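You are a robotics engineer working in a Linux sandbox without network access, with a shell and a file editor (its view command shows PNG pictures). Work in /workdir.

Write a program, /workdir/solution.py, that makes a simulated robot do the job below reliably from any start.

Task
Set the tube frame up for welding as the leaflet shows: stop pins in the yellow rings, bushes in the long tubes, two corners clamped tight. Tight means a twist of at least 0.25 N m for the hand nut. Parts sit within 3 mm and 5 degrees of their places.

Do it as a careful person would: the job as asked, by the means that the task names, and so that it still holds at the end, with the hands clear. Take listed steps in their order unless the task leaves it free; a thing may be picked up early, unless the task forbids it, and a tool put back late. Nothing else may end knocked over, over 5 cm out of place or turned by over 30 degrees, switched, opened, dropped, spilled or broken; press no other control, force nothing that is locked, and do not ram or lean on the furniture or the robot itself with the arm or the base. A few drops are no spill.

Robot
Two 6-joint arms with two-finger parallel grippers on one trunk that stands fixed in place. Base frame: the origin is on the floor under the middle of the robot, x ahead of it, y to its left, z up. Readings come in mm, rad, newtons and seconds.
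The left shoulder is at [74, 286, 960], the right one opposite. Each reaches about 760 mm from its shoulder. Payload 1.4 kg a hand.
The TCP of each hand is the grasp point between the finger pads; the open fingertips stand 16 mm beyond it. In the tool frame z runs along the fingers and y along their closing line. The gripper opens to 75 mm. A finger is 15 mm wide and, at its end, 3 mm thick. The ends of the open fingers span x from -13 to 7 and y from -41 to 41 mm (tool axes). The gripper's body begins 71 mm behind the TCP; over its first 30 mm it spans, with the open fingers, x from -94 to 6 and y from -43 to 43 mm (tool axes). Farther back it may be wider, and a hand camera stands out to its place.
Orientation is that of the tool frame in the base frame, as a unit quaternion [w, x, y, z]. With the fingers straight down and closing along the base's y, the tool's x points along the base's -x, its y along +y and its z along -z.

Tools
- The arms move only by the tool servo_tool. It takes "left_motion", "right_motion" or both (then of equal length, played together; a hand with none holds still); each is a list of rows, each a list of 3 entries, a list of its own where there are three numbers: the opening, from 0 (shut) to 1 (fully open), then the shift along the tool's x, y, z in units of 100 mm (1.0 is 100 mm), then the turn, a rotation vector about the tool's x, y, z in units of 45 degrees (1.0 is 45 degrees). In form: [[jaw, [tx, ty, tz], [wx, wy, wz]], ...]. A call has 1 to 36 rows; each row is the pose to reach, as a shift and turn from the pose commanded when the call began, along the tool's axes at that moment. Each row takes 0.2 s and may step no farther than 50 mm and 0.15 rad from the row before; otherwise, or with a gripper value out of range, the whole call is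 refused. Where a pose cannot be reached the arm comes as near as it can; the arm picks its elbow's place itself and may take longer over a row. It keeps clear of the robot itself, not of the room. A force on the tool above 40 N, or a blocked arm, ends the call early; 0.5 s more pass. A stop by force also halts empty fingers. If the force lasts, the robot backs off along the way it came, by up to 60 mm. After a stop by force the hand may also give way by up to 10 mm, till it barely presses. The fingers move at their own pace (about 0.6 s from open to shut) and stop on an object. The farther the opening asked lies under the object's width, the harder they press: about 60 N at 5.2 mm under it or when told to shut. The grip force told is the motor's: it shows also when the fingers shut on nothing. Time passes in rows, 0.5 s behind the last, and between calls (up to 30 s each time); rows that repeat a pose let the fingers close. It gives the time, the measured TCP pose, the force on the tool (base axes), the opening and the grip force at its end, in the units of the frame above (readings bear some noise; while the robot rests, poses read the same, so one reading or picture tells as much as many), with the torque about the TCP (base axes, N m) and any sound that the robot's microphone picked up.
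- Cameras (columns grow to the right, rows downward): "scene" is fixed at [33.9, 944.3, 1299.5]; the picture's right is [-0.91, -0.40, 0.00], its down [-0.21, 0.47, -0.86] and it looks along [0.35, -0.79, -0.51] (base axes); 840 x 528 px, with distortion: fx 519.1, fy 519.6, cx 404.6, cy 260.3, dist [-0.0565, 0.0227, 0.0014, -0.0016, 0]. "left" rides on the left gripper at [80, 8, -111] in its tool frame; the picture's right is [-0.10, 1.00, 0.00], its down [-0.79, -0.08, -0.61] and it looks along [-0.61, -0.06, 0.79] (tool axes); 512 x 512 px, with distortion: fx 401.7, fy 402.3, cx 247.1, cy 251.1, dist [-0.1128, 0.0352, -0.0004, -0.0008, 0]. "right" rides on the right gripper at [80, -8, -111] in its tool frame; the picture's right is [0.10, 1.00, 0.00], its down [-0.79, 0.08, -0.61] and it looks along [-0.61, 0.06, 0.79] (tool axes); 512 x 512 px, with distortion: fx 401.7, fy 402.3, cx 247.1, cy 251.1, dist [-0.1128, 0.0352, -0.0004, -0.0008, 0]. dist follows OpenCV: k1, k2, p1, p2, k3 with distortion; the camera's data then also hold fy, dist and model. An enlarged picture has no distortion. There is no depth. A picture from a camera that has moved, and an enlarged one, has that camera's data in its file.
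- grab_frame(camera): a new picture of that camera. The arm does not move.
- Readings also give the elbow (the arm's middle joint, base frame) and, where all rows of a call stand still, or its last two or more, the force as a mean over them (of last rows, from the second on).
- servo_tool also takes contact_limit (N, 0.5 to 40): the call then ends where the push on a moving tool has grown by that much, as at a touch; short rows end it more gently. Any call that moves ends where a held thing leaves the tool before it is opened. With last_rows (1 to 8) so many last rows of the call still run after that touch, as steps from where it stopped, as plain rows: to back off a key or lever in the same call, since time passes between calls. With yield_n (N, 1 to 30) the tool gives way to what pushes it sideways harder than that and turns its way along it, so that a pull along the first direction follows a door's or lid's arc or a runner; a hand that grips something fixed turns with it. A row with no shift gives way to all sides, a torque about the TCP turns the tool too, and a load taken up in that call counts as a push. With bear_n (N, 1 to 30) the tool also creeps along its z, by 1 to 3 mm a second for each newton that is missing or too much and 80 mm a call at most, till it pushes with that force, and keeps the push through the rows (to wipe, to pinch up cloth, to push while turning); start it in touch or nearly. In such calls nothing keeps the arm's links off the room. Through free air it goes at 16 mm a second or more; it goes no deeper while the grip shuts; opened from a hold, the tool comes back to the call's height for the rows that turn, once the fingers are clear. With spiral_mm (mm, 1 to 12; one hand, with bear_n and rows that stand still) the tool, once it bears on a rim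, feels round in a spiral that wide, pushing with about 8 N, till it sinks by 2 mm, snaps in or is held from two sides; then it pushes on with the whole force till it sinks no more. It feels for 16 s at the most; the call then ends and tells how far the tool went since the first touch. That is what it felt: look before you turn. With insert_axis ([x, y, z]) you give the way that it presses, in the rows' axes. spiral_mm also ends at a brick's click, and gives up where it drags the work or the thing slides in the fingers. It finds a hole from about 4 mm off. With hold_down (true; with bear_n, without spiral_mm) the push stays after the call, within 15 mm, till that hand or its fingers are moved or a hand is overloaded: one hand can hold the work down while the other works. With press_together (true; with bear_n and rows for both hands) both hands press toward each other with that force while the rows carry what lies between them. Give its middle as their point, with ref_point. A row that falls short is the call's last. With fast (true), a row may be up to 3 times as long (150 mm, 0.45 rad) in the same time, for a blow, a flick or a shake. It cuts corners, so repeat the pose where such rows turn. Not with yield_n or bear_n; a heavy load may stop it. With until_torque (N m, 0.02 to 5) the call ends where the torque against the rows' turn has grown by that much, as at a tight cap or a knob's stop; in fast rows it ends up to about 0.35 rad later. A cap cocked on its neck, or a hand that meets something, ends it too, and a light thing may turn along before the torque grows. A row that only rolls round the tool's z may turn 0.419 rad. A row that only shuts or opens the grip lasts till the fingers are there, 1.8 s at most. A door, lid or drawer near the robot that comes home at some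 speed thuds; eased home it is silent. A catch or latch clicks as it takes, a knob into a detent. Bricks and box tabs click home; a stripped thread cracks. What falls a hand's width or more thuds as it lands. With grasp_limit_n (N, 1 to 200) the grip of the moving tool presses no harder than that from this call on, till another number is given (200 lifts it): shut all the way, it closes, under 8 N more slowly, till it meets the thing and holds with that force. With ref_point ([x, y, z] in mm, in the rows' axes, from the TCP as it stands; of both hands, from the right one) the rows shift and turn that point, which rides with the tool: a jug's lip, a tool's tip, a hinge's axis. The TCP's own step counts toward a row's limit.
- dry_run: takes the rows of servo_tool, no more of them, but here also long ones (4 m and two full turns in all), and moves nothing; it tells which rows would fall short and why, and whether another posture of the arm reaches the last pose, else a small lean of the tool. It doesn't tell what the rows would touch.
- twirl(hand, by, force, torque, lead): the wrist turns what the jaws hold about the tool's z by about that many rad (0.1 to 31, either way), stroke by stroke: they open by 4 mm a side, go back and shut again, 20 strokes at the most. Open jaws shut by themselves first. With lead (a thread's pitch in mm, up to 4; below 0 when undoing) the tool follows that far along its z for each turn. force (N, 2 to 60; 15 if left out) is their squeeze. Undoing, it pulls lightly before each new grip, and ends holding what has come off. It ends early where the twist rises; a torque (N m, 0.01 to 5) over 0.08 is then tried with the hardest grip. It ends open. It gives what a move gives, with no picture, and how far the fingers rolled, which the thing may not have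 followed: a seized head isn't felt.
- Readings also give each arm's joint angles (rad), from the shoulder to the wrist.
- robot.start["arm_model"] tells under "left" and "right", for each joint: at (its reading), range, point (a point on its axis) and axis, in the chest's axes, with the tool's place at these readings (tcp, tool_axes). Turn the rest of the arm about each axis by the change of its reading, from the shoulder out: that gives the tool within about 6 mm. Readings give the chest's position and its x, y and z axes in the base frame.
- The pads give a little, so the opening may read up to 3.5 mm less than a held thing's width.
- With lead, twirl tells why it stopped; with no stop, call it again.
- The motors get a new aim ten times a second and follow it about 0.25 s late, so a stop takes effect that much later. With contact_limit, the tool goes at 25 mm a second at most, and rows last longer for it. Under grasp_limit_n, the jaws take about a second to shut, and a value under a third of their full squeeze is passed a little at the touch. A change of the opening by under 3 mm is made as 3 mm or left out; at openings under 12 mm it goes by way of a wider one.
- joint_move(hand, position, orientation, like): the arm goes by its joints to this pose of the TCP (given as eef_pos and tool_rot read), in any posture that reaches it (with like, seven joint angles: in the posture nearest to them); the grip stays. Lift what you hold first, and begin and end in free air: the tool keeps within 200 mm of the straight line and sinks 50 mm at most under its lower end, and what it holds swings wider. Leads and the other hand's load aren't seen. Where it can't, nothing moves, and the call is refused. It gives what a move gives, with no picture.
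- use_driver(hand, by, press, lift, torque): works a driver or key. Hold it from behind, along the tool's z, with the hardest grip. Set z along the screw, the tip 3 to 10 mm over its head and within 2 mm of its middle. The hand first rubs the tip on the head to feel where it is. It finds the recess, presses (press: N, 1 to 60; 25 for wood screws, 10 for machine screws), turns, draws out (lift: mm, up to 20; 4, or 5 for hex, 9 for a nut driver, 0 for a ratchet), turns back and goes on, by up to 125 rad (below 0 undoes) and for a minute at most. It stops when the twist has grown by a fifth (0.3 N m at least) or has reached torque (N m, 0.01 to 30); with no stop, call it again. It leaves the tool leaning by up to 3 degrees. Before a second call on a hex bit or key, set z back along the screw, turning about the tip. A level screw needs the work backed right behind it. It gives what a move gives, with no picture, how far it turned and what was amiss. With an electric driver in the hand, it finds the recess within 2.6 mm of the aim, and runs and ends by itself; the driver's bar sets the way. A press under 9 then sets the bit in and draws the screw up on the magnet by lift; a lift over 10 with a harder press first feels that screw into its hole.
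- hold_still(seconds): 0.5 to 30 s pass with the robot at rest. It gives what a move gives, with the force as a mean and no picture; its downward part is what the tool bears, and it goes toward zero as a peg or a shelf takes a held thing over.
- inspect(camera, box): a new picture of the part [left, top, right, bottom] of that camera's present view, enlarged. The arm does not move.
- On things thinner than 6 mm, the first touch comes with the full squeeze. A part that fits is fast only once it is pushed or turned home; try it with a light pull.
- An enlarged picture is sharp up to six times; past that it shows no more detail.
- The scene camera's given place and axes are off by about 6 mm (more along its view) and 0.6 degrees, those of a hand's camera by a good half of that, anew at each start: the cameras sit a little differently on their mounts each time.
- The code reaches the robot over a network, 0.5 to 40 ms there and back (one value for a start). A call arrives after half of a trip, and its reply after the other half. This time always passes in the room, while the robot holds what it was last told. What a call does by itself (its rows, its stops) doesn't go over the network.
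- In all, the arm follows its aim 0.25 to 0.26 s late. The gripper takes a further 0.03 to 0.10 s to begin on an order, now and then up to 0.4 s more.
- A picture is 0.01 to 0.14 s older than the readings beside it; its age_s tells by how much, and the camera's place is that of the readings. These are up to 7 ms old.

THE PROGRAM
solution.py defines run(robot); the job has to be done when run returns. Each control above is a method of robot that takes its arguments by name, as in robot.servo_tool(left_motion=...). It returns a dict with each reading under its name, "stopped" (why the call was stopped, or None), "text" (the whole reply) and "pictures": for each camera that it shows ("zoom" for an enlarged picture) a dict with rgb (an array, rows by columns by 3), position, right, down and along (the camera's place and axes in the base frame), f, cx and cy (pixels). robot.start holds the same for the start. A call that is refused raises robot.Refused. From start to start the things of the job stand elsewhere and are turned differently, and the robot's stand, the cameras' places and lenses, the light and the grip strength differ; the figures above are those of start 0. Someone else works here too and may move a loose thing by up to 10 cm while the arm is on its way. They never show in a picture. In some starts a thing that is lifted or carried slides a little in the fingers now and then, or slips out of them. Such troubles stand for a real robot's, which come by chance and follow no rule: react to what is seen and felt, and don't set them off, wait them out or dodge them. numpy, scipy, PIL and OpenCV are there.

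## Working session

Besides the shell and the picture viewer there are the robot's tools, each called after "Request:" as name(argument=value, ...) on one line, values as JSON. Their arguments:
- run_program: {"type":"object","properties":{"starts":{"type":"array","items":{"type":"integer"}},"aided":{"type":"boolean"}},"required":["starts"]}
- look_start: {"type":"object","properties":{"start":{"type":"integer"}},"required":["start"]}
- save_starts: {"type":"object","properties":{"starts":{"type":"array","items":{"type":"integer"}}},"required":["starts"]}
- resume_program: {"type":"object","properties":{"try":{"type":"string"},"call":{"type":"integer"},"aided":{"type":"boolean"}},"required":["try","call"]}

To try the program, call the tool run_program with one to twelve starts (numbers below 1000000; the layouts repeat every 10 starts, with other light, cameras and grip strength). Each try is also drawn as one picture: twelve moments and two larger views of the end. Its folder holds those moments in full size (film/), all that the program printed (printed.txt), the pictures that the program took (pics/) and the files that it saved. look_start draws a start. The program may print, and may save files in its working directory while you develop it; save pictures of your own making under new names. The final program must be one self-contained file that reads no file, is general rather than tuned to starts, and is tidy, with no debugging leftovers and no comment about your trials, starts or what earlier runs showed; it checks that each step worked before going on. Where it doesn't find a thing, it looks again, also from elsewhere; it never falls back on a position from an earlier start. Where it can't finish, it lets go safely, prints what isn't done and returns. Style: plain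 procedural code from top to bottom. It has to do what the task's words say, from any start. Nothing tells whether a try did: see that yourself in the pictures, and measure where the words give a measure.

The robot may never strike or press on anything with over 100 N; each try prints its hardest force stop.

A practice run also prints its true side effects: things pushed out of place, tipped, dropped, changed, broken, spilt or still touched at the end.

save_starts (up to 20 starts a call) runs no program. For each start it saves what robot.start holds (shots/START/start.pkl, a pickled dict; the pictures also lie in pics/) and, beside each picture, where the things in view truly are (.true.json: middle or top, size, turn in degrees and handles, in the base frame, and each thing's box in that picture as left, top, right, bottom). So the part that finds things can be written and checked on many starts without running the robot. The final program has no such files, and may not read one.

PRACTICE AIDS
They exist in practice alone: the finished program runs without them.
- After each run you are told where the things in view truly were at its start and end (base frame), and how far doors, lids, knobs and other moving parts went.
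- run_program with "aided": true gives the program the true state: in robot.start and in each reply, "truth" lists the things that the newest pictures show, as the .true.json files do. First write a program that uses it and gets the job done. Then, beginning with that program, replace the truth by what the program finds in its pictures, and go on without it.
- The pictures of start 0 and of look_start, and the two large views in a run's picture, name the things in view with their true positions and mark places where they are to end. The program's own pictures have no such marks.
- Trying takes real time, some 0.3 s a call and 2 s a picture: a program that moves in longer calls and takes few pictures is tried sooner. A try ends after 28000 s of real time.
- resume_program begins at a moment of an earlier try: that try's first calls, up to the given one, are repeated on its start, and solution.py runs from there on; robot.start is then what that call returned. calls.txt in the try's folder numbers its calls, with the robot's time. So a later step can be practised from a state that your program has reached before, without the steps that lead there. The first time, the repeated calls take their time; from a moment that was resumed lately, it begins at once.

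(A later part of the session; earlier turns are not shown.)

```bash
cd /workdir; cat src/p0_head.py src/p7_move.py src/p8_look.py
```

```text
"""Set a tube frame up for welding on a hole plate, with two soft arms and their hand cameras.

Lengths are in mm, angles in rad unless they are named degrees, poses are 4 x 4 matrices.
The world frame lies in the middle of the plate's top, x away from the robot, y along the plate.
"""
import functools
import itertools

import cv2
import numpy as np
from scipy.optimize import least_squares
from scipy.spatial.transform import Rotation

DEG = np.pi / 180
X, Y, Z = np.eye(3)
STATE = {}


# ---------------------------------------------------------------- poses

def turn(vector):
    vector = np.asarray(vector, float)
    T = np.tile(np.eye(4), vector.shape[:-1] + (1, 1))
    T[..., :3, :3] = Rotation.from_rotvec(vector.reshape(-1, 3)).as_matrix().reshape(vector.shape + (3,))
    return T


def spin(axis, angle):
    return turn(np.multiply.outer(angle, axis))


def shift(vector):
    vector = np.asarray(vector, float)
    T = np.tile(np.eye(4), vector.shape[:-1] + (1, 1))
    T[..., :3, 3] = vector
    return T


def inverse(T):
    return np.linalg.inv(T)


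def carry(T, points):
    return np.asarray(points, float) @ np.swapaxes(T[..., :3, :3], -1, -2) + T[..., None, :3, 3]


def pose_of(step):
    return shift(step[..., :3]) @ turn(step[..., 3:])


def step_of(T):
    rotation = Rotation.from_matrix(T[..., :3, :3].reshape(-1, 3, 3)).as_rotvec()
    return np.concatenate([T[..., :3, 3], rotation.reshape(T.shape[:-2] + (3,))], -1)


def length(vectors):
    return np.linalg.norm(vectors, axis=-1)


def unit(vector):
    return vector / (length(vector) + 1e-9)


def yaw_of(T):
    return np.arctan2(T[1, 0], T[0, 0])


def about(place, angle):
    """The turn about the vertical through the place."""
    return shift(place) @ spin(Z, angle) @ shift(-place)


def downward(place, yaw, lean=0.0):
    """Tool pose with the fingers down, leaning towards the direction yaw, the camera behind them."""
    return shift(place) @ spin(Z, yaw) @ spin(Y, np.pi - lean)




# ---------------------------------------------------------------- moving the arms

def note(reply):
    """Keep the readings, with those of the joints and of the tool merged into one set of joint angles."""
    for hand in SIDE:
        q = np.array(reply[hand + '_joint angles'])[[0, 1, 3, 4, 5, 6]]
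        if hand == 'left':
            q = q * [-1, 1, 1, 1, -1, -1] + [0, 0, 0, 0, np.pi, 0]
        tool = shift(reply[hand + '_eef_pos'])
        tool[:3, :3] = Rotation.from_quat(np.roll(reply[hand + '_tool_rot'], -1)).as_matrix()
        noise = np.array([0.2, 0.2, 0.2, 0.001, 0.001, 0.001]) / 0.0007
        miss, effect = step_of(inverse(shoulder(hand) @ chain(q)[-1]) @ tool) / noise, slopes(q) / noise[:, None]
        STATE[hand].update(read=q + np.linalg.solve(effect.T @ effect + np.eye(6), effect.T @ miss),
                           width=reply[hand + '_width'], torque=np.array(reply[hand + '_ft_torque']))


def drive(hand):
    return np.tanh((STATE[hand]['command'] - STATE[hand]['read']) / 0.003)


def tool_now(hand):
    return true_tool(hand, STATE[hand]['read'], drive(hand))


def jump(hand, q):
    """Go to q by the joints. After a stop this also makes the arm's command known again."""
    q = within_range(q)
    T = shoulder(hand) @ chain(q)[-1]
    note(STATE['robot'].joint_move(hand=hand, position=T[:3, 3].tolist(),
                                   orientation=np.roll(Rotation.from_matrix(T[:3, :3]).as_quat(), 1).tolist()))
    STATE[hand].update(command=q, lost=False)


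def play(hand, commands, **limits):
    """Send one row for each set of joint angles. A stop is an error unless limits asked for one."""
    arm, commands = STATE[hand], within_range(commands)
    steps = step_of(inverse(chain(arm['command'])[-1]) @ chain(commands)[-1])
    rows = [[arm['jaw'] / 75, (step[:3] / 100).tolist(), (step[3:] / (45 * DEG)).tolist()] for step in steps]
    reply = STATE['robot'].servo_tool(**{hand + '_motion': rows}, **limits)
    note(reply)
    log_move(hand, commands, reply)  # DBG
    arm['command'] = commands[-1]
    if reply['stopped']:
        arm.update(command=arm['read'], lost=True)
        if not limits:
            raise RuntimeError(f"the {hand} arm stopped: {reply['stopped']}")
    return reply['stopped']


def set_jaw(hand, opening):
    STATE[hand]['jaw'] = min(opening, 75)
    play(hand, np.array([STATE[hand]['command']] * 2))


def steer(hand, path, pace=1.0, **limits):
    """Make the motors follow the path, starting and ending gently. The command leads each of them by what it
    lately lagged in that direction. Gives the way in which each joint moved last."""
    arm = STATE[hand]
    last, way, commands = arm['read'], np.zeros(6), [arm['command']]
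    for q in path:
        moved = abs(q - last) > 0.25 * DEG
        way, last = np.where(moved, np.sign(q - last), way), np.where(moved, q, last)
        commands.append(q + np.select([way > 0, way < 0], arm['leads'], arm['command'] - arm['read']))
    commands = within_range(commands)
    tools = chain(commands)[-1]
    steps = step_of(inverse(tools[:-1]) @ tools[1:])
    efforts = np.max([length(steps[:, :3]) / 44, length(steps[:, 3:]) / 0.135,
                      abs(np.diff(commands, axis=0)).max(1) / 0.16], 0)
    ends = np.r_[0, np.cumsum(efforts / pace + 1e-9)]
    pieces = int(ends[-1] / min(30, 19 / pace)) + 1
    count = int(ends[-1] / pieces) + 4
    speeds = np.minimum(1, np.minimum(np.arange(1, count + 1) / 2, np.arange(count, 0, -1) / 4))
    for piece in range(pieces):
        at = (piece + np.cumsum(speeds) / speeds.sum()) * ends[-1] / pieces
        if play(hand, np.stack([np.interp(at, ends, column) for column in commands.T], 1), **limits):
            break
    return way


def settle(hand):
    """Wait while the arm lags more than it should and still moves, as it does after it was stretched far."""
    arm = STATE[hand]
    for _ in range(3):
        before, lag = arm['read'], arm['command'] - arm['read']
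        if abs(lag - lag.clip(arm['leads'][1], arm['leads'][0])).max() < 0.5 * DEG:
            return
        play(hand, arm['command'][None])
        say('  settled', (lag - lag.clip(arm['leads'][1], arm['leads'][0])) / DEG, (arm['read'] - before) / DEG)  # DBG
        if abs(arm['read'] - before).max() < 0.15 * DEG:
            return


def learn_leads(hand, way, share, spill):
    """After a move through free air, take up a share of the lag that was not foreseen; spill is the share that
    goes to the other direction, as after a change of place or load."""
    arm = STATE[hand]
    settle(hand)
    news = np.select([way > 0, way < 0], arm['command'] - arm['read'] - arm['leads']).clip(-2 * DEG, 2 * DEG)
    arm['leads'] = arm['leads'] + news * np.where([way > 0, way < 0], share, spill)
    half = np.clip((arm['leads'][0] - arm['leads'][1]) / 2, 0.5 * FRICTION_LAG, 1.5 * FRICTION_LAG)
    arm['leads'] = np.where([way < 0, way > 0], arm['leads'][::-1] + [2 * half, -2 * half], arm['leads'])


def line(start, end):
    step = step_of(inverse(start) @ end)
    return start @ pose_of(np.linspace(0, 1, int(length(step * [1, 1, 1, 100, 100, 100])) + 3)[1:, None] * step)


def glide(hand, stations, pace=0.25, point=10 * Z, **limits):
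    """Move straight through the stations. A joint with next to no way to go would stick, so it is left where it
    is. The others make up for it, and for any that is at its end, at the given point of the tool."""
    arm, stations = STATE[hand], [tool_now(hand), *stations]
    poses = np.concatenate([line(start, end) for start, end in zip(stations, stations[1:])])
    path = joints_for(hand, poses, drive(hand))
    moving = abs(path - arm['read']).max(0) > 0.7 * DEG
    if not moving.any():
        return np.zeros(6)
    way = np.where(moving, np.sign(path[-1] - arm['read']), drive(hand))
    wanted, weights = np.where(moving, path, arm['read']), np.array([1, 1, 1, 30, 30, 30])
    path = np.where(moving, within_range(wanted), wanted)
    for q, pose, free in zip(path, poses, moving & (path == wanted)):
        for _ in range(1 if (free == moving).all() else 3):
            miss = step_of(inverse(true_tool(hand, q, way) @ shift(point)) @ pose @ shift(point)) * weights
            effect = slopes(q)
            effect[:3] += np.cross(effect[3:].T, point).T
            effect *= weights[:, None] * free
            q += np.linalg.solve(effect.T @ effect + 400 * np.eye(6), effect.T @ miss)
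    return steer(hand, path, pace, **limits)


def levers(hand, q, point):
    """How the point of the tool moves with each joint, per rad."""
    effect = slopes(q)
    return true_tool(hand, q)[:3, :3] @ (effect[:3] + np.cross(effect[3:].T, point).T)


def pressing(hand, path, point, force):
    """The path with each joint so far ahead that the point of the tool pushes with the force, in newtons."""
    return np.array([q + force @ levers(hand, q, point) / STIFFNESS for q in path])


def relax(hand):
    """Stop pushing on whatever the hand touches."""
    arm = STATE[hand]
    play(hand, np.linspace(arm['command'], arm['read'] + arm['leads'].mean(0), 5)[1:])


def gap_between(goal, tool, point):
    return carry(goal, [point])[0] - carry(tool, [point])[0]


def gap_to(hand, goal, point):
    return gap_between(goal, tool_now(hand), point)


def trim(hand, goal, point, tolerance, span=0, slant=Z):
    """Bring the point of the tool to its place in the goal pose by small moves of elbow and wrist, which stick least.
    tolerance is (across, along slant); a wrong turn about the vertical counts as it does at the distance span."""
    arm = STATE[hand]
    for _ in range(7):
        now, miss = tool_now(hand), gap_to(hand, goal, point)
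        angle = step_of(goal @ inverse(now))[5]
        miss = np.r_[miss - slant * np.clip(miss[2], -tolerance[1], tolerance[1]), span * angle]
        say('  trim', miss, (arm['command'] - arm['read']) / DEG)  # DBG
        if length(miss) < tolerance[0]:
            return
        effect = np.vstack([levers(hand, arm['read'], point), span * now[2, :3] @ slopes(arm['read'])[3:]])
        effect *= [0, 0, abs(miss[2]) > 0.3, 1, 1, span > 0]
        change = np.linalg.solve(effect.T @ effect + 200 * np.eye(6), effect.T @ miss).clip(-2 * DEG, 2 * DEG)
        change *= abs(change) * length(effect.T) > 0.4
        if not change.any():
            return
        slack = np.select([change > 0, change < 0], arm['leads'] - arm['command'] + arm['read'])
        play(hand, (arm['command'] + 0.8 * change + 0.55 * slack * (slack * change > 0))[None])


def shove(hand, goal, point, span, weight):
    """Slide what the hand grips until the point of the tool is at its place in the goal pose. The hand takes some
    of the weight, pushes and twists harder step by step, and eases off as the part yields. The links give a little."""
    arm, twist, way = STATE[hand], 0.0, 0.0
    former_gap, former_angle = gap_to(hand, goal, point) * [1, 1, 0], step_of(goal @ inverse(tool_now(hand)))[5]
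    force = 0.15 * weight * former_gap / max(1.5, length(former_gap))
    for _ in range(22):
        now, q = tool_now(hand), arm['read']
        gap, angle = gap_to(hand, goal, point) * [1, 1, 0], step_of(goal @ inverse(now))[5]
        miss = gap + 0.25 * force
        say('  shove', miss[:2], angle / DEG, force, twist, (arm['command'] - q) / DEG, gap_to(hand, goal, point)[2])  # DBG
        if length(np.r_[miss, span * angle]) < 0.55 or length(force) > 1.5 + 0.6 * weight:
            return
        force, heading = force + 0.28 * (gap - former_gap), unit(miss)
        force = 0.7 * force + 0.3 * max(force @ heading, 0) * heading + 0.19 * miss / max(1, length(miss) / 2.5)
        twist += 7000 * (np.clip(angle, -0.03, 0.03) + angle - former_angle)
        former_gap, former_angle = gap, angle
        change = joints_for(hand, shift(miss) @ about(carry(now, [point])[0], angle) @ now) - joints_for(hand, now)
        torques = (force + 0.4 * weight * Z) @ levers(hand, q, point) + twist * now[2, :3] @ slopes(q)[3:]
        way = 0.5 * way + 0.4 * np.tanh(change / (0.1 * DEG))
        lead = arm['leads'].mean(0) + way * (arm['leads'][0] - arm['leads'][1]) / 2
        play(hand, (q + torques / STIFFNESS + lead)[None])


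def approach(hand, goal, point, tolerance, span=0):
    learn_leads(hand, glide(hand, [goal], 0.3, point), 0.4, 0.2)
    trim(hand, goal, point, tolerance, span)


def rise(hand, height):
    way = glide(hand, [shift(height * Z) @ tool_now(hand)], 0.4)
    if STATE[hand]['lost']:
        jump(hand, STATE[hand]['read'])
    elif height > 25:
        learn_leads(hand, way, 0.5, 0.4)


def hand_points(hand):
    """Points on the hand and on what it holds, in the tool's frame."""
    arm, held = STATE[hand], STATE[hand]['held']
    points = [BODY, finger_points(max(arm['width'], arm['jaw']), 0)]
    return np.vstack(points + ([carry(arm['grip'], part_points(held['kind']))] if held else []))


def travel(hand, goal, jaw=None):
    """Go to the joint angles in an arch over everything, once the other arm is out of the way."""
    arm, other = STATE[hand], STATE[[name for name in SIDE if name != hand][0]]
    if not other['parked']:
        park(other['name'])
    jaw = arm['jaw'] if jaw is None else min(jaw, 75)
    if overlap(height_map(STATE['things']), tool_now(hand), finger_points(0, arm['width'] / 2), 5) < 0:
        arm['jaw'] = jaw
    heights, points = widen(height_map(STATE['things'], [arm['held']]), 18).clip(TALLEST - 5), hand_points(hand)
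    share = np.linspace(0, 1, 61)[:, None]
    tools = true_tool(hand, arm['read'] + share * (goal - arm['read']))
    inward = (arm_base(hand, arm['errors'])[:3, 3] - tools[:, :3, 3]) * [1, 1, 0]
    routes = []
    for pull in (0, -50, 40, 90, 150):
        pulled = shift(inward / length(inward)[:, None] * pull * np.sin(np.pi * share)) @ tools
        lift = overlap(heights, pulled, points, 15).clip(0)
        lift = np.minimum(np.maximum.accumulate(lift), np.maximum.accumulate(lift[::-1])[::-1])
        way = np.r_[0, np.cumsum(length(np.diff(pulled[:, :3, 3], axis=0)))]
        lift = np.maximum(0, (lift - 0.8 * np.maximum(0, abs(way - way[:, None]) - 10)).max(1))
        over = shift(lift[:, None] * Z) @ pulled
        path = joints_for(hand, np.concatenate([line(tools[0], over[0]), over, line(over[-1], tools[-1])]))
        reached = true_tool(hand, within_range(joints_for(hand, over)))
        faults = overlap(heights, reached, points, 10).clip(0) + crowding(hand, reached)
        routes.append((lift.max() + 0.5 * abs(pull) + 20 * faults.max(), path))
    path = min(routes, key=lambda route: route[0])[1]
    arm['parked'] = False
    way = steer(hand, path + np.linspace(0, 1, len(path))[:, None] * (goal - path[-1]), 0.7 if arm['held'] else 1.0)
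    if abs(arm['command'] - arm['read']).max() > 5 * DEG:
        jump(hand, goal)
    else:
        learn_leads(hand, way, 0.5, 0.4)
    if arm['jaw'] != jaw:
        set_jaw(hand, jaw)


def polar(hand, degrees, radius, height, tilt):
    """Joint angles for a hand that points outward from its shoulder, turned by the degrees to its own side."""
    return unchain(spin(Z, degrees * DEG * SIDE[hand]) @ downward([radius, 0, height - 960], 0, tilt * DEG))


def park(hand):
    travel(hand, polar(hand, 55, 270, 1000, 3))
    STATE[hand]['parked'] = True


# ---------------------------------------------------------------- looking about

PARTS = {'rack': 1, 'long tube': 2, 'short tube': 2, 'bar': 2, 'nut': 2, 'bush': 2, 'washer': 2, 'pin': 8}


def snap(hand):
    arm = STATE[hand]
    picture = STATE['robot'].grab_frame(camera=hand)['pictures'][hand]
    view = make_view(hand, picture, arm['read'], drive(hand), arm['width'])
    log_view(view)  # DBG
    return view


def look(hand):
    """A new view, set right by the plate where that shows. With an empty hand it also refines the arm's errors."""
    view = snap(hand)
    before = view['camera']  # DBG
    sighting = sight_plate(view, view['camera'], 0.7)
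    if sighting: say('sight', step_of(mount(hand) @ inverse(before) @ view['camera'] @ inverse(mount(hand))) / [1, 1, 1, DEG, DEG, DEG])  # DBG
    if sighting and not STATE[hand]['held']:
        STATE[hand]['sightings'].append(sighting)
        calibrate(hand)
    return view


def lookouts(hand, clearance):
    """Many tool poses from which the hand may take a picture."""
    low, high = [-1.5, 170, -170, -0.6, -0.5, -1.7], [1.5, 680, 130, 1.0, 0.5, 1.7]
    bearing, radius, height, pitch, side, roll = np.random.default_rng(0).uniform(low, high, (9000, 6)).T
    tools = arm_base(hand, STATE[hand]['errors']) @ spin(Z, bearing) @ shift(np.c_[radius, 0 * radius, height]) \
        @ spin(Y, np.pi - pitch) @ spin(X, side) @ spin(Z, roll)
    places = carry(inverse(STATE['floor']), tools[:, :3, 3])
    apart = length(places[:, :2] + [-60, 300 * SIDE[hand]])
    tools = tools[(strain(hand, tools) < 0.1) & (places[:, 0] > 230) & (apart > 340)]
    heights = widen(height_map(STATE['things']), 30).clip(TALLEST - 10)
    return tools[overlap(heights, tools, np.vstack([BODY, finger_points(0, 0)[::4]]), clearance) < 0]


def visibility(hand, tools, spots, heights, sharp):
    """From 0 to 1, how well the camera at each tool pose shows each spot; nearer than sharp is no better."""
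    cameras = (tools @ mount(hand)).astype(np.float32)
    seen = carry(inverse(cameras), spots)
    across, down = (seen[..., k] / np.maximum(seen[..., 2], 1) for k in (0, 1))
    inside = (abs(across) < 0.56) & (down > -0.56) & (down < np.minimum(0.4, abs(across) * 1.2 - 0.22))
    rays = (cameras[:, None, :3, 3] - spots) / length(seen)[..., None]
    for distance in (22, 35, 55, 85, 130, 190):
        inside &= height_at(heights, spots + distance * rays) < spots[:, 2] + distance * rays[..., 2]
    return inside * np.clip(rays[..., 2] / 0.5 - 0.6, 0, 1) * np.minimum(1, sharp / length(seen)) ** 2


def look_over(spots, count, sharp=330, without=()):
    """Take views that together show the spots best, unlike the views taken lately for the same end."""
    heights = height_map(STATE['things'], without)
    poses = {hand: lookouts(hand, 30) for hand in SIDE}
    worth = np.vstack([visibility(hand, some, spots, heights, sharp) for hand in SIDE
                       for some in np.array_split(poses[hand], 20)])
    options = [(hand, T) for hand in SIDE for T in poses[hand]]
    eyes = np.array([(T @ mount(hand))[:3, 3] for hand, T in options])
    ease = np.array([0.8 if STATE[hand]['parked'] and count < 4 else 1.0 for hand, _ in options])
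    need, chosen = np.ones(len(spots)), []
    for _ in range(count):
        fresh = np.clip(length(eyes[:, None] - STATE['eyes'][-count - (10 if sharp < 250 else 3):]).min(1) / 90, 0.3, 1)
        best = np.argmax(worth @ need * ease * fresh)
        need *= 1 - 0.7 * worth[best]
        STATE['eyes'].append(eyes[best])
        chosen.append((options[best][0], joints_for(*options[best])))
    views = []
    for hand, q in sorted(chosen, key=lambda one: (STATE[one[0]]['parked'], one[0], -one[1][0] * SIDE[one[0]])):
        travel(hand, q, 0)
        views.append(look(hand))
    return views


def find_plate():
    """Find the plate and each arm's errors against it."""
    for hand in SIDE:
        jump(hand, polar(hand, 55, 270, 1000, 3))
    views = []
    for hand in SIDE:
        for pose in ((-15, 380, 1060, 28), (-48, 380, 1060, 28), (-35, 280, 1010, 3)):
            travel(hand, polar(hand, *pose), 0)
            views.append(snap(hand))
    middle = rough_plate(views)
    if middle is None:
        raise RuntimeError('the plate was not found')
    STATE['floor'] = shift(-middle) @ STATE['floor']
    STATE['things'] = [part('leaflet', shift([130, y, TABLE])) for y in (-120, 120)]
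    for hand in list(SIDE)[::-1]:
        tools = lookouts(hand, 55)
        worth = visibility(hand, tools, GRID, height_map([]), 260).sum(1)
        q = joints_for(hand, tools[worth > 0.45 * worth.max()])
        own = [view for view in views if view['hand'] == hand]
        for _ in range(3):
            chosen = [view['q'] for view in own]
            for _ in range(7):
                chosen.append(q[length(q[:, None] - chosen).min(1).argmax()])
            for pose in sorted(chosen[len(own):], key=lambda pose: pose[5]):
                travel(hand, pose, 0)
                own.append(snap(hand))
            STATE[hand].update(errors=ERROR_MEAN.copy(), sightings=[])
            if learn_errors(hand, own):
                break
        else:
            raise RuntimeError(f'the {hand} camera could not measure the plate')
        say(hand, len(STATE[hand]['sightings']), calibrate(hand), STATE[hand]['errors'][0] / DEG, STATE[hand]['errors'][4, :3])  # DBG
        views = [view for view in views if view['hand'] != hand] + own
    STATE['things'] = find_leaflet(views) or STATE['things']
    return views


def table_spots(step):
    spots = box(np.arange(-220, 360, step), np.arange(-590, 591, step), (TABLE + 24,))
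    spots[:, 2] = height_at(height_map(STATE['things']), spots) + 24
    return spots[spots[:, 2] < 55]


def missing(kind):
    return PARTS[kind] - sum(thing['kind'] == kind for thing in STATE['things'])


def search(kinds, views, near=np.zeros(3), within=np.inf):
    """Find the missing parts of these kinds in the views, looking closer at doubtful finds and taking more views."""
    spots = table_spots(min(36, within / 6))
    spots = spots[length(spots[:, :2] - near[:2]) < within]
    for attempt, sure in enumerate((0.8, 0.78, 0.76)):
        doubtful = [thing for kind in kinds if missing(kind)
                    for thing in discover(views, kind, missing(kind), near, within, sure)[:missing(kind) + 1]]
        if attempt == 2 or not any(missing(kind) for kind in kinds):
            break
        for thing in doubtful:
            views += look_over(thing['T'][:3, 3] + square(10, 10), 2, 200)
        if attempt or not doubtful:
            views += look_over(spots, 8 if within > 200 else 3, 260)
    for thing in doubtful:
        if thing['score'] > 0.62 and missing(thing['kind']):
            STATE['things'].append(thing)
    places = [thing['T'][:2, 3] for thing in STATE['things']] + list(STATE.get('table', GRID[:, :2]))
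    STATE['table'] = np.min(places, 0), np.max(places, 0)


def forget(thing):
    STATE['things'] = [other for other in STATE['things'] if other is not thing]


def review(sought, within):
    """Look over the region round the sought part's last place for it, and for any other that has left its place.
    If that place is its goal, it may well be there after all."""
    near, kinds = sought['T'][:3, 3], set()
    spots = near + square(10, 10)
    if misplacement(sought)[0] > 0.1:
        forget(sought)
        spots, kinds = table_spots(within / 6), {sought['kind']}
    views = look_over(spots[length(spots[:, :2] - near[:2]) < within], 3, 240, [sought])
    for thing in [thing for thing in STATE['things'] if thing['kind'] in GRIPS and not thing['placed']]:
        kind, T, heights = thing['kind'], thing['T'], height_map(STATE['things'], [thing])
        close = [view for view in views if length(view['camera'][:3, 3] - T[:3, 3]) < 380
                 and match(view, kind, T, heights)[1] > 0.5]
        if close and locate(close, kind, [(0, T)], 6, heights)[0] < 0.42:
            say('GONE', kind, T[:3, 3])  # DBG
            forget(thing)
            kinds.add(kind)
    search([kind for kind in PARTS if kind in kinds], views, near, within + 60 * (len(kinds) > 1))
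    say('REVIEWED', len(views), {kind: missing(kind) for kind in kinds}, [(t['kind'], round(t['score'], 2), t['T'][:3, 3].round(), t['T'][:3, 2].round(2)) for t in STATE['things'][-1:]])  # DBG


def take_stock():
    STATE.update(floor=shift([0, 0, -770]), things=[])
    for hand in SIDE:
        STATE[hand].update(errors=ERROR_MEAN.copy(), sightings=[])
    views = find_plate()
    views += look_over(table_spots(36), 16)
    search(list(PARTS), views)
```

```bash
cd /workdir; sed -n 1,320p src/p9_job.py
```

```text
# ---------------------------------------------------------------- taking and setting parts

WEIGHTS = {'pin': 1.1, 'bush': 0.7, 'washer': 0.3, 'nut': 0.4, 'bar': 2.2, 'short tube': 2.8, 'long tube': 4.6}
# Where to aim, beside the best guess, in the tries to get a part in.
PECKS = [(0, 0), (0, 0), (1.4, 0), (-1.4, 0), (0, 1.5), (0, -1.5), (2.6, 0), (-2.6, 0)]


def hover(hand, tool, points, least):
    """Joint angles above the tool pose, clear of everything. The wrist stands a little off, so that it has to
    move on the way down and cannot stick beside its aim."""
    heights = widen(height_map(STATE['things'], [STATE[hand]['held']]), 18)
    q = joints_for(hand, shift(max(least, overlap(heights, tool, points, 16)) * Z) @ tool)
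    return q + np.where(q >= joints_for(hand, tool), 1, -1) * [0, 0, 0, 0, 1.7 * DEG, 1.7 * DEG]


def as_arm_sees(view):
    """Takes poses found in the view into the frame in which the arm's model places the tool."""
    return true_tool(view['hand'], view['q'], view['drive']) @ mount(view['hand']) @ inverse(view['camera'])


def in_reach(hand, tool):
    q = joints_for(hand, tool)
    return abs(within_range(q) - q).max() < 1e-6


def sight_part(hand, thing):
    """Look at a part from close by. Gives what takes its former pose to the present one, as the arm sees it."""
    view, former = look(hand), thing['T']
    score, T = spot_again(view, thing)
    say('seen', thing['kind'], score, step_of(inverse(former) @ T)[3:] / DEG, T[:3, 3] - former[:3, 3])  # DBG
    if score < 0.5:
        T = former
    if thing['placed']:
        T = T @ shift((inverse(T) @ former)[0, 3] * X)
    thing['T'] = shift((former[2, 3] - T[2, 3]) * Z) @ T
    if not thing['placed'] and (score < 0.5 or ends_fit([view], thing) < 0.7):
        STATE['empty'].append(former[:3, 3])
        raise RuntimeError(f"a {thing['kind']} is not where it should be")
    return as_arm_sees(view) @ T @ inverse(former)


def centred(grip, grasp):
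    """The part's pose in the tool's frame once the fingers have squared it between them as the grasp has it."""
    grip = turn(np.cross(grip[:3, :3] @ grasp[:3, 1], Y)) @ grip
    grip[1, 3] = inverse(grasp)[1, 3]
    return grip


def bear(hand, share):
    """Let the command lead by what this share of the held part's weight will bend the joints; below 0, no longer."""
    arm = STATE[hand]
    weight = share * WEIGHTS[arm['held']['kind']] * Z
    arm['leads'] = arm['leads'] + pressing(hand, [arm['read']], arm['grip'][:3, 3], weight) - arm['read']


def close_on(move):
    """Look at the part once more and grasp it."""
    hand, thing, kind, gap = move['hand'], move['thing'], move['thing']['kind'], move['gaps'][0]
    arm, (grasp, _, width, rough) = STATE[hand], move['grasp']
    opening = width + 2 * gap
    travel(hand, hover(hand, move['taken'] @ grasp, np.vstack([BODY, finger_points(opening, 0)]), 40), opening)
    taken = sight_part(hand, thing) @ move['taken']
    tool = taken @ grasp
    if not in_reach(hand, tool):
        raise RuntimeError(f'a {kind} is out of reach for this grasp')
    approach(hand, shift(27 * Z) @ tool, PAD, (gap / 3, 4), span_of(kind) / 2)
    glide(hand, [tool])
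    if gap_to(hand, tool, PAD)[2] < -8:
        raise RuntimeError(f'the fingers did not get down beside a {kind}')
    trim(hand, tool, PAD, (1.6, 1), span_of(kind))
    set_jaw(hand, 0)
    say('closed', arm['width'], off(hand, tool))  # DBG
    if not (13 < arm['width'] < width + 4 if rough else -4.5 < arm['width'] - width < (4.5 if kind == 'nut' else 2)):
        raise RuntimeError(f'the fingers did not close on a {kind}')
    arm['grip'] = centred(inverse(tool_now(hand)) @ taken, grasp)


def take(move):
    hand, thing = move['hand'], move['thing']
    close_on(move)
    STATE[hand]['held'], thing['placed'] = thing, False
    bear(hand, 1)
    rise(hand, 40)


def nudge(move):
    """Grasp a long part where it lies and slide it into its place."""
    hand, thing, kind = move['hand'], move['thing'], move['thing']['kind']
    former, goal = thing['T'], nearest_goal(thing)
    way, angle = (goal - former)[:3, 3] * [1, 1, 0], turn_to(kind, former, goal)
    close_on(move)
    tool, middle = tool_now(hand), STATE[hand]['grip'][:3, 3]
    say('  wanted', way[:2], angle / DEG)  # DBG
    shove(hand, shift(way) @ about(carry(tool, [middle])[0], angle) @ tool, middle, span_of(kind), WEIGHTS[kind])
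    thing['T'] = goal
    relax(hand)
    set_jaw(hand, GRIPS[kind][0] + 2 * move['gaps'][0])
    rise(hand, 45)


def feel_grip(hand, view):
    """Correct the held part's pose in the hand by the view. That it has slid or turned between the pads is believed
    only if that fits much better."""
    arm = STATE[hand]
    kind, tool = arm['held']['kind'], view['camera'] @ inverse(mount(hand))
    T, frame, heights = tool @ arm['grip'], tool @ shift(PAD), height_map(STATE['things'], [arm['held']])
    spread = np.array([1, 0.25, 1, 0.002, 0.02 if span_of(kind) else 0.004, 0.003])
    fits = [(0, refine([view], kind, T, frame, spread, heights))]
    for drop, pitch in itertools.product((0, 4, 8), (0, -0.1, 0.1) if span_of(kind) else (0,)):
        slid = shift(-drop * Z) @ frame @ spin(Y, pitch) @ inverse(frame) @ T
        fits.append((0.15, refine([view], kind, slid, frame, [2, 0.25, 2, 0.002, 0.04, 0.003], heights, (8, 5, 3, 2))))
    score, fit = max([(0.5, T)] + [(match(view, kind, one, heights)[0] - malus, one) for malus, one in fits],
                     key=lambda found: found[0])
    say('grip', match(view, kind, T, heights)[0], score, step_of(inverse(frame) @ fit @ inverse(T) @ frame)[[0, 1, 2, 4]] / [1, 1, 1, DEG])  # DBG
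    arm['grip'] = inverse(tool) @ fit


def foot_of(kind):
    return -SHAPES[kind]['rests'][0][1] * Z


def placed(kind):
    return [thing for thing in STATE['things'] if thing['kind'] == kind and thing['placed']]


def depth_of(kind, move):
    """How far the part slides into, onto or between something until it rests at its place."""
    if 'shank' in SHAPES[kind]:
        return SHAPES[kind]['shank'] * (move['place'][2, 2] > 0.9)
    if 'tube' in kind:
        return 25 * move['final'] * (kind == 'short tube' or bool(placed('short tube')))
    return (STUD_TOP - move['place'][2, 3] - foot_of(kind)[2]) * move['final']


def dip(hand, tool, foot, span):
    """Aim the foot of the held part from just above its place in the tool pose, and let it down by the shoulder
    alone, so that the other joints keep the aim."""
    arm, above = STATE[hand], 5 + span / 12
    learn_leads(hand, glide(hand, [shift((above + 2) * Z) @ tool], 0.3, foot), 0.4, 0.2)
    swing = levers(hand, arm['read'], foot)[:, 1]
    trim(hand, shift(above * swing / swing[2]) @ tool, foot, (0.7, 3), span, swing / swing[2])
    before = off(hand, tool, foot)  # DBG
    down = (gap_to(hand, tool, foot)[2] - 8) / swing[2] + arm['leads'][0, 1] - arm['command'][1] + arm['read'][1]
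    play(hand, arm['command'] + np.outer([0.3, 0.5, 0.7, 0.85, 1], down * np.eye(6)[1]))
    say('  dip', before[:3], off(hand, tool, foot), (arm['command'] - arm['read']) / DEG)  # DBG


def seat(hand, tool, foot, depth):
    """Push the held part down towards its place for as long as it follows. Gives how far above that it stays.
    A leaning hand also pushes outward when it is sent down, so a part that sticks is pressed on plumb."""
    arm = STATE[hand]
    for _ in range(4):
        above = -gap_to(hand, tool, foot)[2]
        if above < 2:
            break
        glide(hand, [shift(-min(above + 2.5, 10 if above > depth - 5 else 30) * Z) @ tool_now(hand)], 0.25, foot)
        say('  pushed', off(hand, tool, foot), (STATE[hand]['command'] - STATE[hand]['read']) / DEG)  # DBG
        gap = gap_to(hand, tool, foot)
        if arm['held']['kind'] == 'washer' and -gap[2] > max(above - 3, 10) and length(gap[:2]) < 3:
            forces = np.array([-2 * Z, X - 3 * Z, Y - 4 * Z, -X - 4 * Z, -Y - 4 * Z, -4 * Z])
            play(hand, arm['leads'].mean(0) + np.vstack([pressing(hand, [arm['read']], foot, one) for one in forces]))
            say('  PLUMB', off(hand, tool, foot), (STATE[hand]['command'] - STATE[hand]['read']) / DEG)  # DBG
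        if -gap_to(hand, tool, foot)[2] > above - 3:
            break
    gap = gap_to(hand, tool, foot)
    return -gap[2] if length(gap[:2]) < 9 else np.inf


def circling(hand, middle, tool, angle):
    """Joint angles that take the tool by the angle round the vertical through middle."""
    share = np.linspace(0, 1, int(abs(angle) / DEG / 3) + 3)
    return joints_for(hand, about(middle, share * angle) @ tool)


def start_thread(hand):
    """Press the held nut on the stud on which it rests and turn it. True if it then stands a light pull."""
    arm, tool = STATE[hand], tool_now(hand)
    middle = (tool @ arm['grip'])[:3, 3]
    free = np.isfinite(strain(hand, about(middle, np.arange(36) * 10 * DEG) @ tool))
    angle = -np.clip(strokes_from(free)[0], 60, 170) * DEG
    steer(hand, pressing(hand, circling(hand, middle, tool, angle), arm['grip'][:3, 3], -4 * Z), 0.6)
    relax(hand)
    tool = tool_now(hand)
    say('  started', angle / DEG, (tool @ arm['grip'])[:3, 3] - middle, (arm['command'] - arm['read']) / DEG, arm['torque'])  # DBG
    glide(hand, [shift(18 * Z) @ tool])
    say('  pulled', off(hand, tool), (arm['command'] - arm['read']) / DEG)  # DBG
    return tool_now(hand)[2, 3] < tool[2, 3] + 7


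def insert(hand, left, seen, depth):
    """Slide the held part into its hole, onto its stud or between its neighbours. After each miss a picture tells
    how to aim better. left is its pose in the end, seen takes that into the arm's frame."""
    arm, kind = STATE[hand], STATE[hand]['held']['kind']
    mouth = shift(depth * Z) @ left
    target, aim = carry(mouth, [foot_of(kind)])[0], seen @ mouth
    ahead = unit((target - arm_base(hand, arm['errors'])[:3, 3]) * [1, 1, 0])
    for attempt, peck in enumerate(PECKS):
        foot = carry(arm['grip'], [foot_of(kind)])[0]
        tool = shift(peck[0] * ahead + peck[1] * np.cross(Z, ahead)) @ aim @ inverse(arm['grip'])
        if not in_reach(hand, tool):
            break
        dip(hand, tool, foot, span_of(kind) / 2)
        if kind != 'nut' and seat(hand, shift(-depth * Z) @ tool, foot, depth) < (5 if 'tube' in kind else depth - 10):
            return
        view = look(hand)
        feel_grip(hand, view)
        felt = carry(tool_now(hand) @ arm['grip'], [foot_of(kind)])[0]
        shown = carry(view['camera'] @ inverse(mount(hand)) @ arm['grip'], [foot_of(kind)])[0]
        ray = unit(view['camera'][:3, 3] - shown)
        too_low = np.clip(np.clip(shown[2], target[2] - 2.5, target[2]) - shown[2], -3, 3)
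        miss = (shown - target + too_low * ray * ray[2] / (0.24 + ray[2] ** 2)) * [1, 1, 0]
        news = np.clip(felt - miss - carry(aim, [foot_of(kind)])[0], [-3.5, -3.5, -0.5], 3.5)
        say('  MISS', attempt, miss[:2], shown[2] - target[2], 'news', news)  # DBG
        if kind == 'nut' and length(miss) < 2 + 0.4 * attempt and start_thread(hand):
            return
        aim = shift(0.65 * news) @ aim
        rise(hand, np.clip(target[2] - shown[2], 0, depth) + 14)
    raise RuntimeError(f'a {kind} would not go in')


def lay(hand, move, tool):
    """Set the held part down. A long tube comes down midway between the stud and the pins."""
    arm, kind = STATE[hand], STATE[hand]['held']['kind']
    foot = carry(arm['grip'], [foot_of(kind)])[0]
    if move['final']:
        tool = shift(-3.2 * move['place'][:3, 1] - 1.3 * X) @ tool
        for height, tolerance in ((68, 2.5), (31, 1.5)):
            approach(hand, shift(height * Z) @ tool, foot, (tolerance, 4), span_of(kind))
    dip(hand, tool, foot, span_of(kind) * (1 if move['final'] else 0.5))
    if seat(hand, tool, foot, 0) > 12:
        raise RuntimeError(f'a {kind} did not come down at its place')


def between_mitres(place):
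    """How far from its place a tube goes in best: a little outward, and midway between the tubes at its ends."""
    ends = [(np.sign(tube['T'][:3, 3] @ place[:3, 0]), tube) for tube in placed('long tube') + placed('short tube')
            if abs(tube['T'][:3, 1] @ place[:3, 1]) < 0.5]
    room = sum(side * (tube['T'][:3, 3] @ (side * place[:3, 0] - place[:3, 1])) for side, tube in ends) / 2
    return 1.4 * place[:3, 1] + np.clip(room, -1.5, 1.5) * place[:3, 0] * (len(ends) == 2)


def let_go(hand, opening):
    arm = STATE[hand]
    if span_of(arm['held']['kind']) or arm['held']['kind'] == 'nut':
        relax(hand)
    bear(hand, -1)
    arm['held'] = None
    set_jaw(hand, opening)
    rise(hand, 45)


def put(move):
    """Bring the held part to its place, let it go and see that it is there."""
    hand = move['hand']
    arm = STATE[hand]
    thing, kind = arm['held'], arm['held']['kind']
    depth = depth_of(kind, move)
    left = shift(between_mitres(move['place'])) @ move['left'] if depth and 'tube' in kind else move['left']
    travel(hand, hover(hand, left @ inverse(arm['grip']), hand_points(hand), depth + 25))
    view = look(hand)
    if not move['grasp']['rough']:
        feel_grip(hand, view)
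    if depth:
        insert(hand, left, as_arm_sees(view), depth)
    else:
        lay(hand, move, as_arm_sees(view) @ left @ inverse(arm['grip']))
    thing['T'] = move['place'].copy()
    if kind == 'nut':
        thing['T'][:3, :3] = spin(Z, yaw_of(tool_now(hand) @ arm['grip']))[:3, :3]
    let_go(hand, move['grasp']['width'] + 2 * move['gaps'][1])
    score, T = spot_again(look(hand), thing)
    say('PUT', kind, score, step_of(inverse(thing['T']) @ T)[3:] / DEG, T[:3, 3] - thing['T'][:3, 3])  # DBG
    if score < (0.7 if move['grasp']['rough'] else 0.45):
        raise RuntimeError(f'a {kind} is not where it was left')
    if not depth or span_of(kind):
        thing['T'] = shift((thing['T'][2, 3] - T[2, 3]) * Z) @ T
    thing['placed'] = move['final']


def drag(plan):
    """Hook the shut fingers behind the part and draw it along."""
    hand, thing, stroke, weight = plan['hand'], plan['thing'], plan['stroke'], WEIGHTS[plan['thing']['kind']]
    end = drawn(thing['T'], plan['touch'], plan['way'])[-1]
    STATE['drags'].append((thing['T'][:3, 3], unit(plan['way']), plan['depth']))
    travel(hand, hover(hand, stroke[0], np.vstack([BODY, finger_points(0, 0)]), plan['depth'] + 30), 0)
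    stroke = shift(gap_between(sight_part(hand, thing) @ stroke[0], stroke[0], TIP)) @ stroke
    approach(hand, shift((plan['depth'] + 7) * Z) @ stroke[0], TIP, (1.5, 3))
    glide(hand, [stroke[0]], 0.2, TIP)
    say('  touch', off(hand, stroke[0], TIP), (STATE[hand]['command'] - STATE[hand]['read']) / DEG)  # DBG
    path = joints_for(hand, np.concatenate([line(start, stop) for start, stop in zip(stroke, stroke[1:])]))
    down = -(0.9 + weight / 2 if plan['borne'] else 0.3) * Z
    forward = (0.6 * weight + 0.4 * length(down)) * unit(plan['way'])
    steer(hand, np.vstack([pressing(hand, path[:1], TIP, down), pressing(hand, path, TIP, down + forward)]), 0.15)
    say('  drawn', gap_to(hand, stroke[-1], TIP), (STATE[hand]['command'] - STATE[hand]['read']) / DEG)  # DBG
    relax(hand)
    rise(hand, 45)
    thing['T'] = shift(-0.15 * plan['way']) @ end
    review(thing, 130)
    say('  DRAGGED', *[np.r_[t['T'][:3, 3], yaw_of(t['T']) / DEG, t['T'][:3, 2]] for t in STATE['things'][-1:] + [dict(T=end)]])  # DBG


# ---------------------------------------------------------------- screwing the nuts down

def plan_strokes(nut):
    """The hand and grasp that turn the nut best, and the yaws of the nut between which they can."""
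    grasps, plans = grasps_of('nut')['tool'], []
    tools = (shift(nut['T'][:3, 3]) @ spin(Z, np.arange(36) * 10 * DEG))[:, None] @ grasps
    roomy = room_for(tools.reshape(-1, 4, 4), GRIPS['nut'][0] + 6, surroundings([nut])).reshape(36, -1) < 2
    for hand in SIDE:
        free = roomy & (np.maximum(strain(hand, tools), strain(hand, shift(45 * Z) @ tools)) < 1.2)
        strokes = (strokes_from(free) - 10) // 60 * 60
        worth = strokes + 100 * grasps[:, 2, 2] ** 2 - 10 * STATE[hand]['parked'] - 5 * strain(hand, tools).clip(0, 9)
        first, grasp = np.unravel_index(worth.argmax(), worth.shape)
        last = first * 10 - 5 - strokes[first, grasp]
        plans.append((worth.max(), hand, grasps[grasp], first * 10 * DEG, last * DEG))
    return max(plans, key=lambda plan: plan[0])[1:]
```

```bash
cd /workdir; sed -n 320,620p src/p9_job.py
```

```text
def sight_nut(hand, nut):
    """Measure the nut's height and turn on its stud."""
    view, heights = look(hand), height_map(STATE['things'], [nut])
    guesses = [shift(rise * Z) @ nut['T'] @ spin(Z, yaw * DEG) for rise in (0, -4, 4) for yaw in range(0, 60, 15)]
    fits = [refine([view], 'nut', T, shift(T[:3, 3]), [0.3, 0.3, 3, 1e-4, 1e-4, 0.15], heights) for T in guesses]
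    score, fit = max(((match(view, 'nut', T, heights)[0], T) for T in fits), key=lambda found: found[0])
    say('NUT', hand, score, fit[:3, 3], nut['T'][2, 3], (yaw_of(fit) - yaw_of(nut['T'])) / DEG % 60)  # DBG
    if score < 0.5:
        nut['placed'] = False
        raise RuntimeError('a nut is not on its stud')
    nut['T'] = shift([*nut['T'][:2, 3], fit[2, 3]]) @ spin(Z, yaw_of(fit))
    return as_arm_sees(view)


def twist_borne(hand, middle):
    """Twist on by a few degrees and give the twist that the nut then bears, in N m."""
    arm, tool, twist = STATE[hand], tool_now(hand), 0
    for degrees in (4, 7, 10):
        if twist < 0.6:
            steer(hand, circling(hand, middle, tool, -degrees * DEG)[-1:])
            twist = arm['torque'][2]
            say('  twist', degrees, step_of(tool_now(hand) @ inverse(tool))[5] / DEG, (arm['command'] - arm['read']) / DEG, arm['torque'])  # DBG
    relax(hand)
    arm['lost'] = False
    return twist


def screw_down(nut):
    """Look at the nut, then turn it stroke by stroke for two turns or until it is tight."""
    hand, grasp, first, last = plan_strokes(nut)
    arm, opening, tight = STATE[hand], GRIPS['nut'][0] + 22, False
    STATE['task'] = dict(hand=hand, thing=nut)
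    travel(hand, hover(hand, shift(nut['T'][:3, 3]) @ spin(Z, (first + last) / 2) @ grasp, BODY, 45), opening)
    seen = sight_nut(hand, nut)
    yaw = first - (first - yaw_of(nut['T'])) % (60 * DEG)
    tool = seen @ shift(nut['T'][:3, 3]) @ spin(Z, yaw) @ grasp
    glide(hand, [shift(32 * Z) @ tool, tool], 0.5)
    for strokes_left in range(int(4 * np.pi / (first - last)), -1, -1):
        middle = carry(seen, [nut['T'][:3, 3]])[0]
        trim(hand, tool, PAD, (2, 2), 20)
        set_jaw(hand, 0)
        if abs(arm['width'] - GRIPS['nut'][0]) > 6:
            raise RuntimeError('the fingers did not close on a nut')
        before = yaw_of(tool_now(hand) @ inverse(grasp))
        steer(hand, circling(hand, middle, tool, last - yaw), until_torque=0.6)
        say('  stroke', arm['width'], (yaw - last) / DEG, arm['lost'], arm['torque'], (tool_now(hand) @ inverse(grasp))[:3, 3] - middle)  # DBG
        tight = arm['lost'] and twist_borne(hand, middle) > 0.5
        turned = (before - yaw_of(tool_now(hand) @ inverse(grasp)) + 1) % (2 * np.pi) - 1
        nut['T'] = shift([0, 0, -PITCH * turned / 2 / np.pi]) @ nut['T'] @ spin(Z, -turned)
        set_jaw(hand, opening)
        if tight or not strokes_left:
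            break
        back = first + 3 * DEG - (first + 3 * DEG - yaw_of(nut['T'])) % (60 * DEG)
        tool = seen @ shift(nut['T'][:3, 3]) @ spin(Z, back) @ grasp
        steer(hand, circling(hand, middle, tool, yaw - turned - back)[::-1])
        yaw = back
    rise(hand, 45)
    if tight:
        sight_nut(hand, nut)
        if nut['T'][2, 3] > NUT_HOME + 2:
            raise RuntimeError('a nut jams above its washer')
        nut['tight'] = True


# ---------------------------------------------------------------- the job

ORDER = ('pin', 'long tube', 'short tube', 'bush', 'bar', 'washer', 'nut')
NUT_HOME = 63.0
# How far the tubes and bars may sit off their places before the parts of a kind go on.
ALLOWED = {'short tube': 1.1, 'bar': 1.4, 'washer': 1.9}


def goals_of(kind):
    if kind == 'pin':
        return [shift(hole + 1.5 * Z) for hole in GRID[RINGED]]
    if kind == 'long tube':
        return [spin(Z, angle) @ shift([0, 75.3, 12.5]) for angle in (np.pi / 2, -np.pi / 2)]
    if kind == 'short tube':
        return [spin(Z, angle) @ shift([0, 125.3, 12.5]) for angle in (0, np.pi)]
    if kind == 'bush':
        return [shift(tube['T'][:3, 3] * [1, 1, 0] + 21 * Z) for tube in placed('long tube')]
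    return [shift(stud + {'bar': 32, 'washer': 43.5, 'nut': 72}[kind] * Z) @ spin(Z, np.pi / 4) for stud in STUDS]


def open_goals(kind):
    return [goal for goal in goals_of(kind) if all(length((thing['T'] - goal)[:2, 3]) > 20 for thing in placed(kind))]


def nearest_goal(thing):
    return min(goals_of(thing['kind']), key=lambda goal: length((thing['T'] - goal)[:3, 3]), default=shift(999 * Z))


def turn_to(kind, T, goal):
    """The least turn about the vertical that makes a long part lie as at the goal."""
    period = SHAPES[kind]['period'] * DEG
    return (yaw_of(goal) - yaw_of(T) + period / 2) % period - period / 2 if span_of(kind) else 0


def misplacement(thing):
    """How far the part is from its nearest goal, and by how many degrees it is turned against that. A nut may be
    screwed down."""
    kind, T, goal = thing['kind'], thing['T'], nearest_goal(thing)
    away = (T - goal)[:3, 3] * [1, 1, kind != 'nut' or T[2, 3] < NUT_HOME - 5]
    return length(away), (abs(turn_to(kind, T, goal)) + np.arccos(min(T[2, 2], 1))) / DEG


def measure_frame():
    """Measure the tubes and bars on the plate from above. Gives them, each with the score of its fit."""
    tubes = placed('long tube') + placed('short tube')
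    things = tubes + placed('bar')
    spots = np.vstack([carry(thing['T'], np.outer([-2, 0, 2], span_of(thing['kind']) * X) + 12 * Z)
                       for thing in things])
    views = look_over(spots, max(len(tubes), 3), 260)
    for thing in things:
        kind, heights = thing['kind'], height_map(STATE['things'], [thing])
        thing['score'], T = locate(views, kind, [(0, thing['T'])], 6, heights)
        if thing['score'] > 0.4:
            thing['T'] = refine(views, kind, T, shift(T[:3, 3]), doubt_of(kind, T, 1.5, 0.1), heights)
        if len(tubes) < 4 and ends_fit(views, thing) < 0.5:
            thing['score'] = 0
    if len(tubes) == 4:
        fit_mitres(views, tubes)
    for thing in things: say('INSPECT', thing['kind'], thing['score'], thing['T'][:3, 3], yaw_of(thing['T']) / DEG, *misplacement(thing))  # DBG
    return things


def badness(thing, allowed):
    """Above 1, the part sits too far off its place. A tube's turn counts by what it makes at the ends."""
    away, turned = misplacement(thing)
    return max(away, turned * (2 * span_of(thing['kind']) * DEG if 'tube' in thing['kind'] else 0.7)) / allowed


def true_up(kind):
    """Before the parts of this kind go on, slide the tubes and bars that sit badly into their places. One that is
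    far off has to be set again. The demands ease with each round."""
    allowed = min(ALLOWED[kind] + 0.15 * STATE['rounds'][kind], 2.6)
    things = sorted(measure_frame(), key=lambda thing: -badness(thing, allowed))
    STATE['rounds'][kind] += 1
    STATE['trued'][kind] = STATE['rounds'][kind] > 9 or badness(things[0], allowed) < 1
    for thing in things:
        if thing['score'] < 0.45 and is_free(thing):
            STATE['trued'][kind], thing['placed'] = False, False
            review(thing, 150)
            mark_found(thing['kind'])
            return
    for thing in things[:2 * (not STATE['trued'][kind])]:
        if badness(thing, allowed) >= 1:
            STATE['task'] = move = plan_nudge(thing)
            if move:
                say('NUDGE', thing['kind'], move['hand'], move['grasp']['tool'][:3, 3], move['gaps'])  # DBG
                nudge(move)
            elif badness(thing, 2.6) > 1 and is_free(thing):
                thing['placed'] = False


def is_free(thing):
    """Whether nothing of a later step rests on the part or hems it in."""
    return not placed({'long tube': 'bush', 'short tube': 'bar', 'bar': 'washer'}[thing['kind']])


def set_one(kind):
    """Make one move towards the open goals of this kind: set a part, shift it to a handier place, or seek one.
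    Parts that lie on the plate go first, as they may be in the way."""
    loose = [thing for thing in STATE['things'] if thing['kind'] == kind and not thing['placed']]
    loose = [thing for thing in loose if (abs(thing['T'][:2, 3]) < [128, 178]).all()] or loose
    checkpoint(kind)  # DBG
    for thorough in (False, True):
        moves = [move for thing in loose for move in [plan_move(thing, open_goals(kind), thorough)] if move]
        move = min(moves, key=lambda move: move['cost'], default=dict(cost=np.inf, take=np.inf))
        if move['cost'] < 3.5:
            break
    drags = [plan_drag(thing) for thing in loose] if move['take'] > 4.5 else []
    drags = [plan for plan in drags if plan and plan['cost'] < move['take']]
    if drags:
        STATE['task'] = plan = min(drags, key=lambda plan: plan['cost'])
        STATE['setbacks'] += 0.7
        say('DRAG', kind, plan['thing']['T'][:3, 3], plan['thing']['T'][:3, 2], plan['hand'], plan['cost'], plan['ease'], plan['depth'], plan['way'], plan['angles'])  # DBG
        drag(plan)
    elif moves:
        STATE['task'] = move
        say('MOVE', kind, move['thing']['T'][:3, 3], move['place'][:2, 3], describe(move))  # DBG
        take(move)
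        put(move)
        if move['final']:
            STATE.update(setbacks=0, drags=[])
    else:
        STATE['setbacks'] += 4
        say('SEARCH', kind, [thing['T'][:3, 3] for thing in loose])  # DBG
        for thing in loose:
            forget(thing)
        search([kind], look_over(table_spots(36), 12))
        mark_found(kind)


def mark_found(kind):
    """A part that is found at its goal counts as placed."""
    for thing in STATE['things']:
        if thing['kind'] == kind and not thing['placed'] and max(misplacement(thing)) < 5:
            thing['placed'] = True


def recover():
    """Get the hand clear after a mishap. A part that it still holds goes back to where it came from; any other is
    sought round the place where it was last."""
    task = STATE['task']
    if not task:
        for hand in SIDE:
            if STATE[hand]['lost']:
                jump(hand, joints_for(hand, shift(30 * Z) @ tool_now(hand)))
        return
    hand, thing = task['hand'], task['thing']
    arm = STATE[hand]
    if arm['held'] and arm['width'] > 10 and not task.get('returning'):
        task['returning'], STATE['trued'][thing['kind']] = True, False
        rise(hand, 40)
        put(dict(task, place=thing['T'], left=task['taken'], final=False, gaps=task['gaps'][::-1]))
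        return
    if arm['held']:
        thing['T'] = shift(tool_now(hand)[:3, 3])
        let_go(hand, arm['width'] + 10)
    else:
        set_jaw(hand, max(arm['jaw'], arm['width'] + 10))
        rise(hand, 45)
    if not thing['placed']:
        review(thing, 150 if STATE['setbacks'] < 3 else 240)
        mark_found(thing['kind'])


def next_step():
    """Do the next thing that the leaflet's order asks for. False once nothing is left."""
    if 'table' not in STATE:
        take_stock()
        return True
    for kind in ORDER:
        if kind in ALLOWED and not STATE['trued'][kind]:
            checkpoint(kind)  # DBG
            true_up(kind)
            return True
        if len(placed(kind)) < PARTS[kind]:
            set_one(kind)
            return True
    for nut in placed('nut'):
        if not nut.get('tight'):
            checkpoint('nut')  # DBG
            screw_down(nut)
            return True
    measure_frame()
    return False


def report():
    for kind in ORDER:
        if len(placed(kind)) < PARTS[kind]:
            print(f'Not done: {PARTS[kind] - len(placed(kind))} of {PARTS[kind]} of the kind {kind} are not set.')
        for thing in placed(kind):
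            if span_of(kind) and (misplacement(thing)[0] > 3 or misplacement(thing)[1] > 5):
                print(f'Not done: a {kind} sits {misplacement(thing)[0]:.1f} mm off its place.')
            if kind == 'nut' and not thing.get('tight'):
                print('Not done: a nut is not tight.')


def work():
    troubled = False
    for step in itertools.count():
        try:
            if troubled:
                recover()
            STATE['task'], troubled = None, False
            if STATE['setbacks'] > 18 or step > 150 or not next_step():
                for hand in SIDE:
                    park(hand)
                return
        except Exception as mishap:
            if not isinstance(mishap, (RuntimeError, STATE['robot'].Refused)): say('MISHAP BUG', traceback.format_exc())  # DBG
            say('MISHAP', mishap)  # DBG
            STATE['setbacks'], troubled = STATE['setbacks'] + 1, True
            if STATE['setbacks'] > 25:
                print(f'Giving up: {mishap}.')
                return


def run(robot):
    STATE.clear()
    STATE.update(robot=robot, things=[], eyes=[np.zeros(3)], empty=[], drags=[], task=None, setbacks=0,
                 rounds=dict.fromkeys(ALLOWED, 0), trued=dict.fromkeys(ALLOWED, False), dice=np.random.default_rng(0))
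    for hand in SIDE:
        STATE[hand] = dict(name=hand, jaw=75, held=None, parked=True, lost=False, leads=np.outer([1, -1], FRICTION_LAG))
    note(robot.start)
    work()
    report()
```

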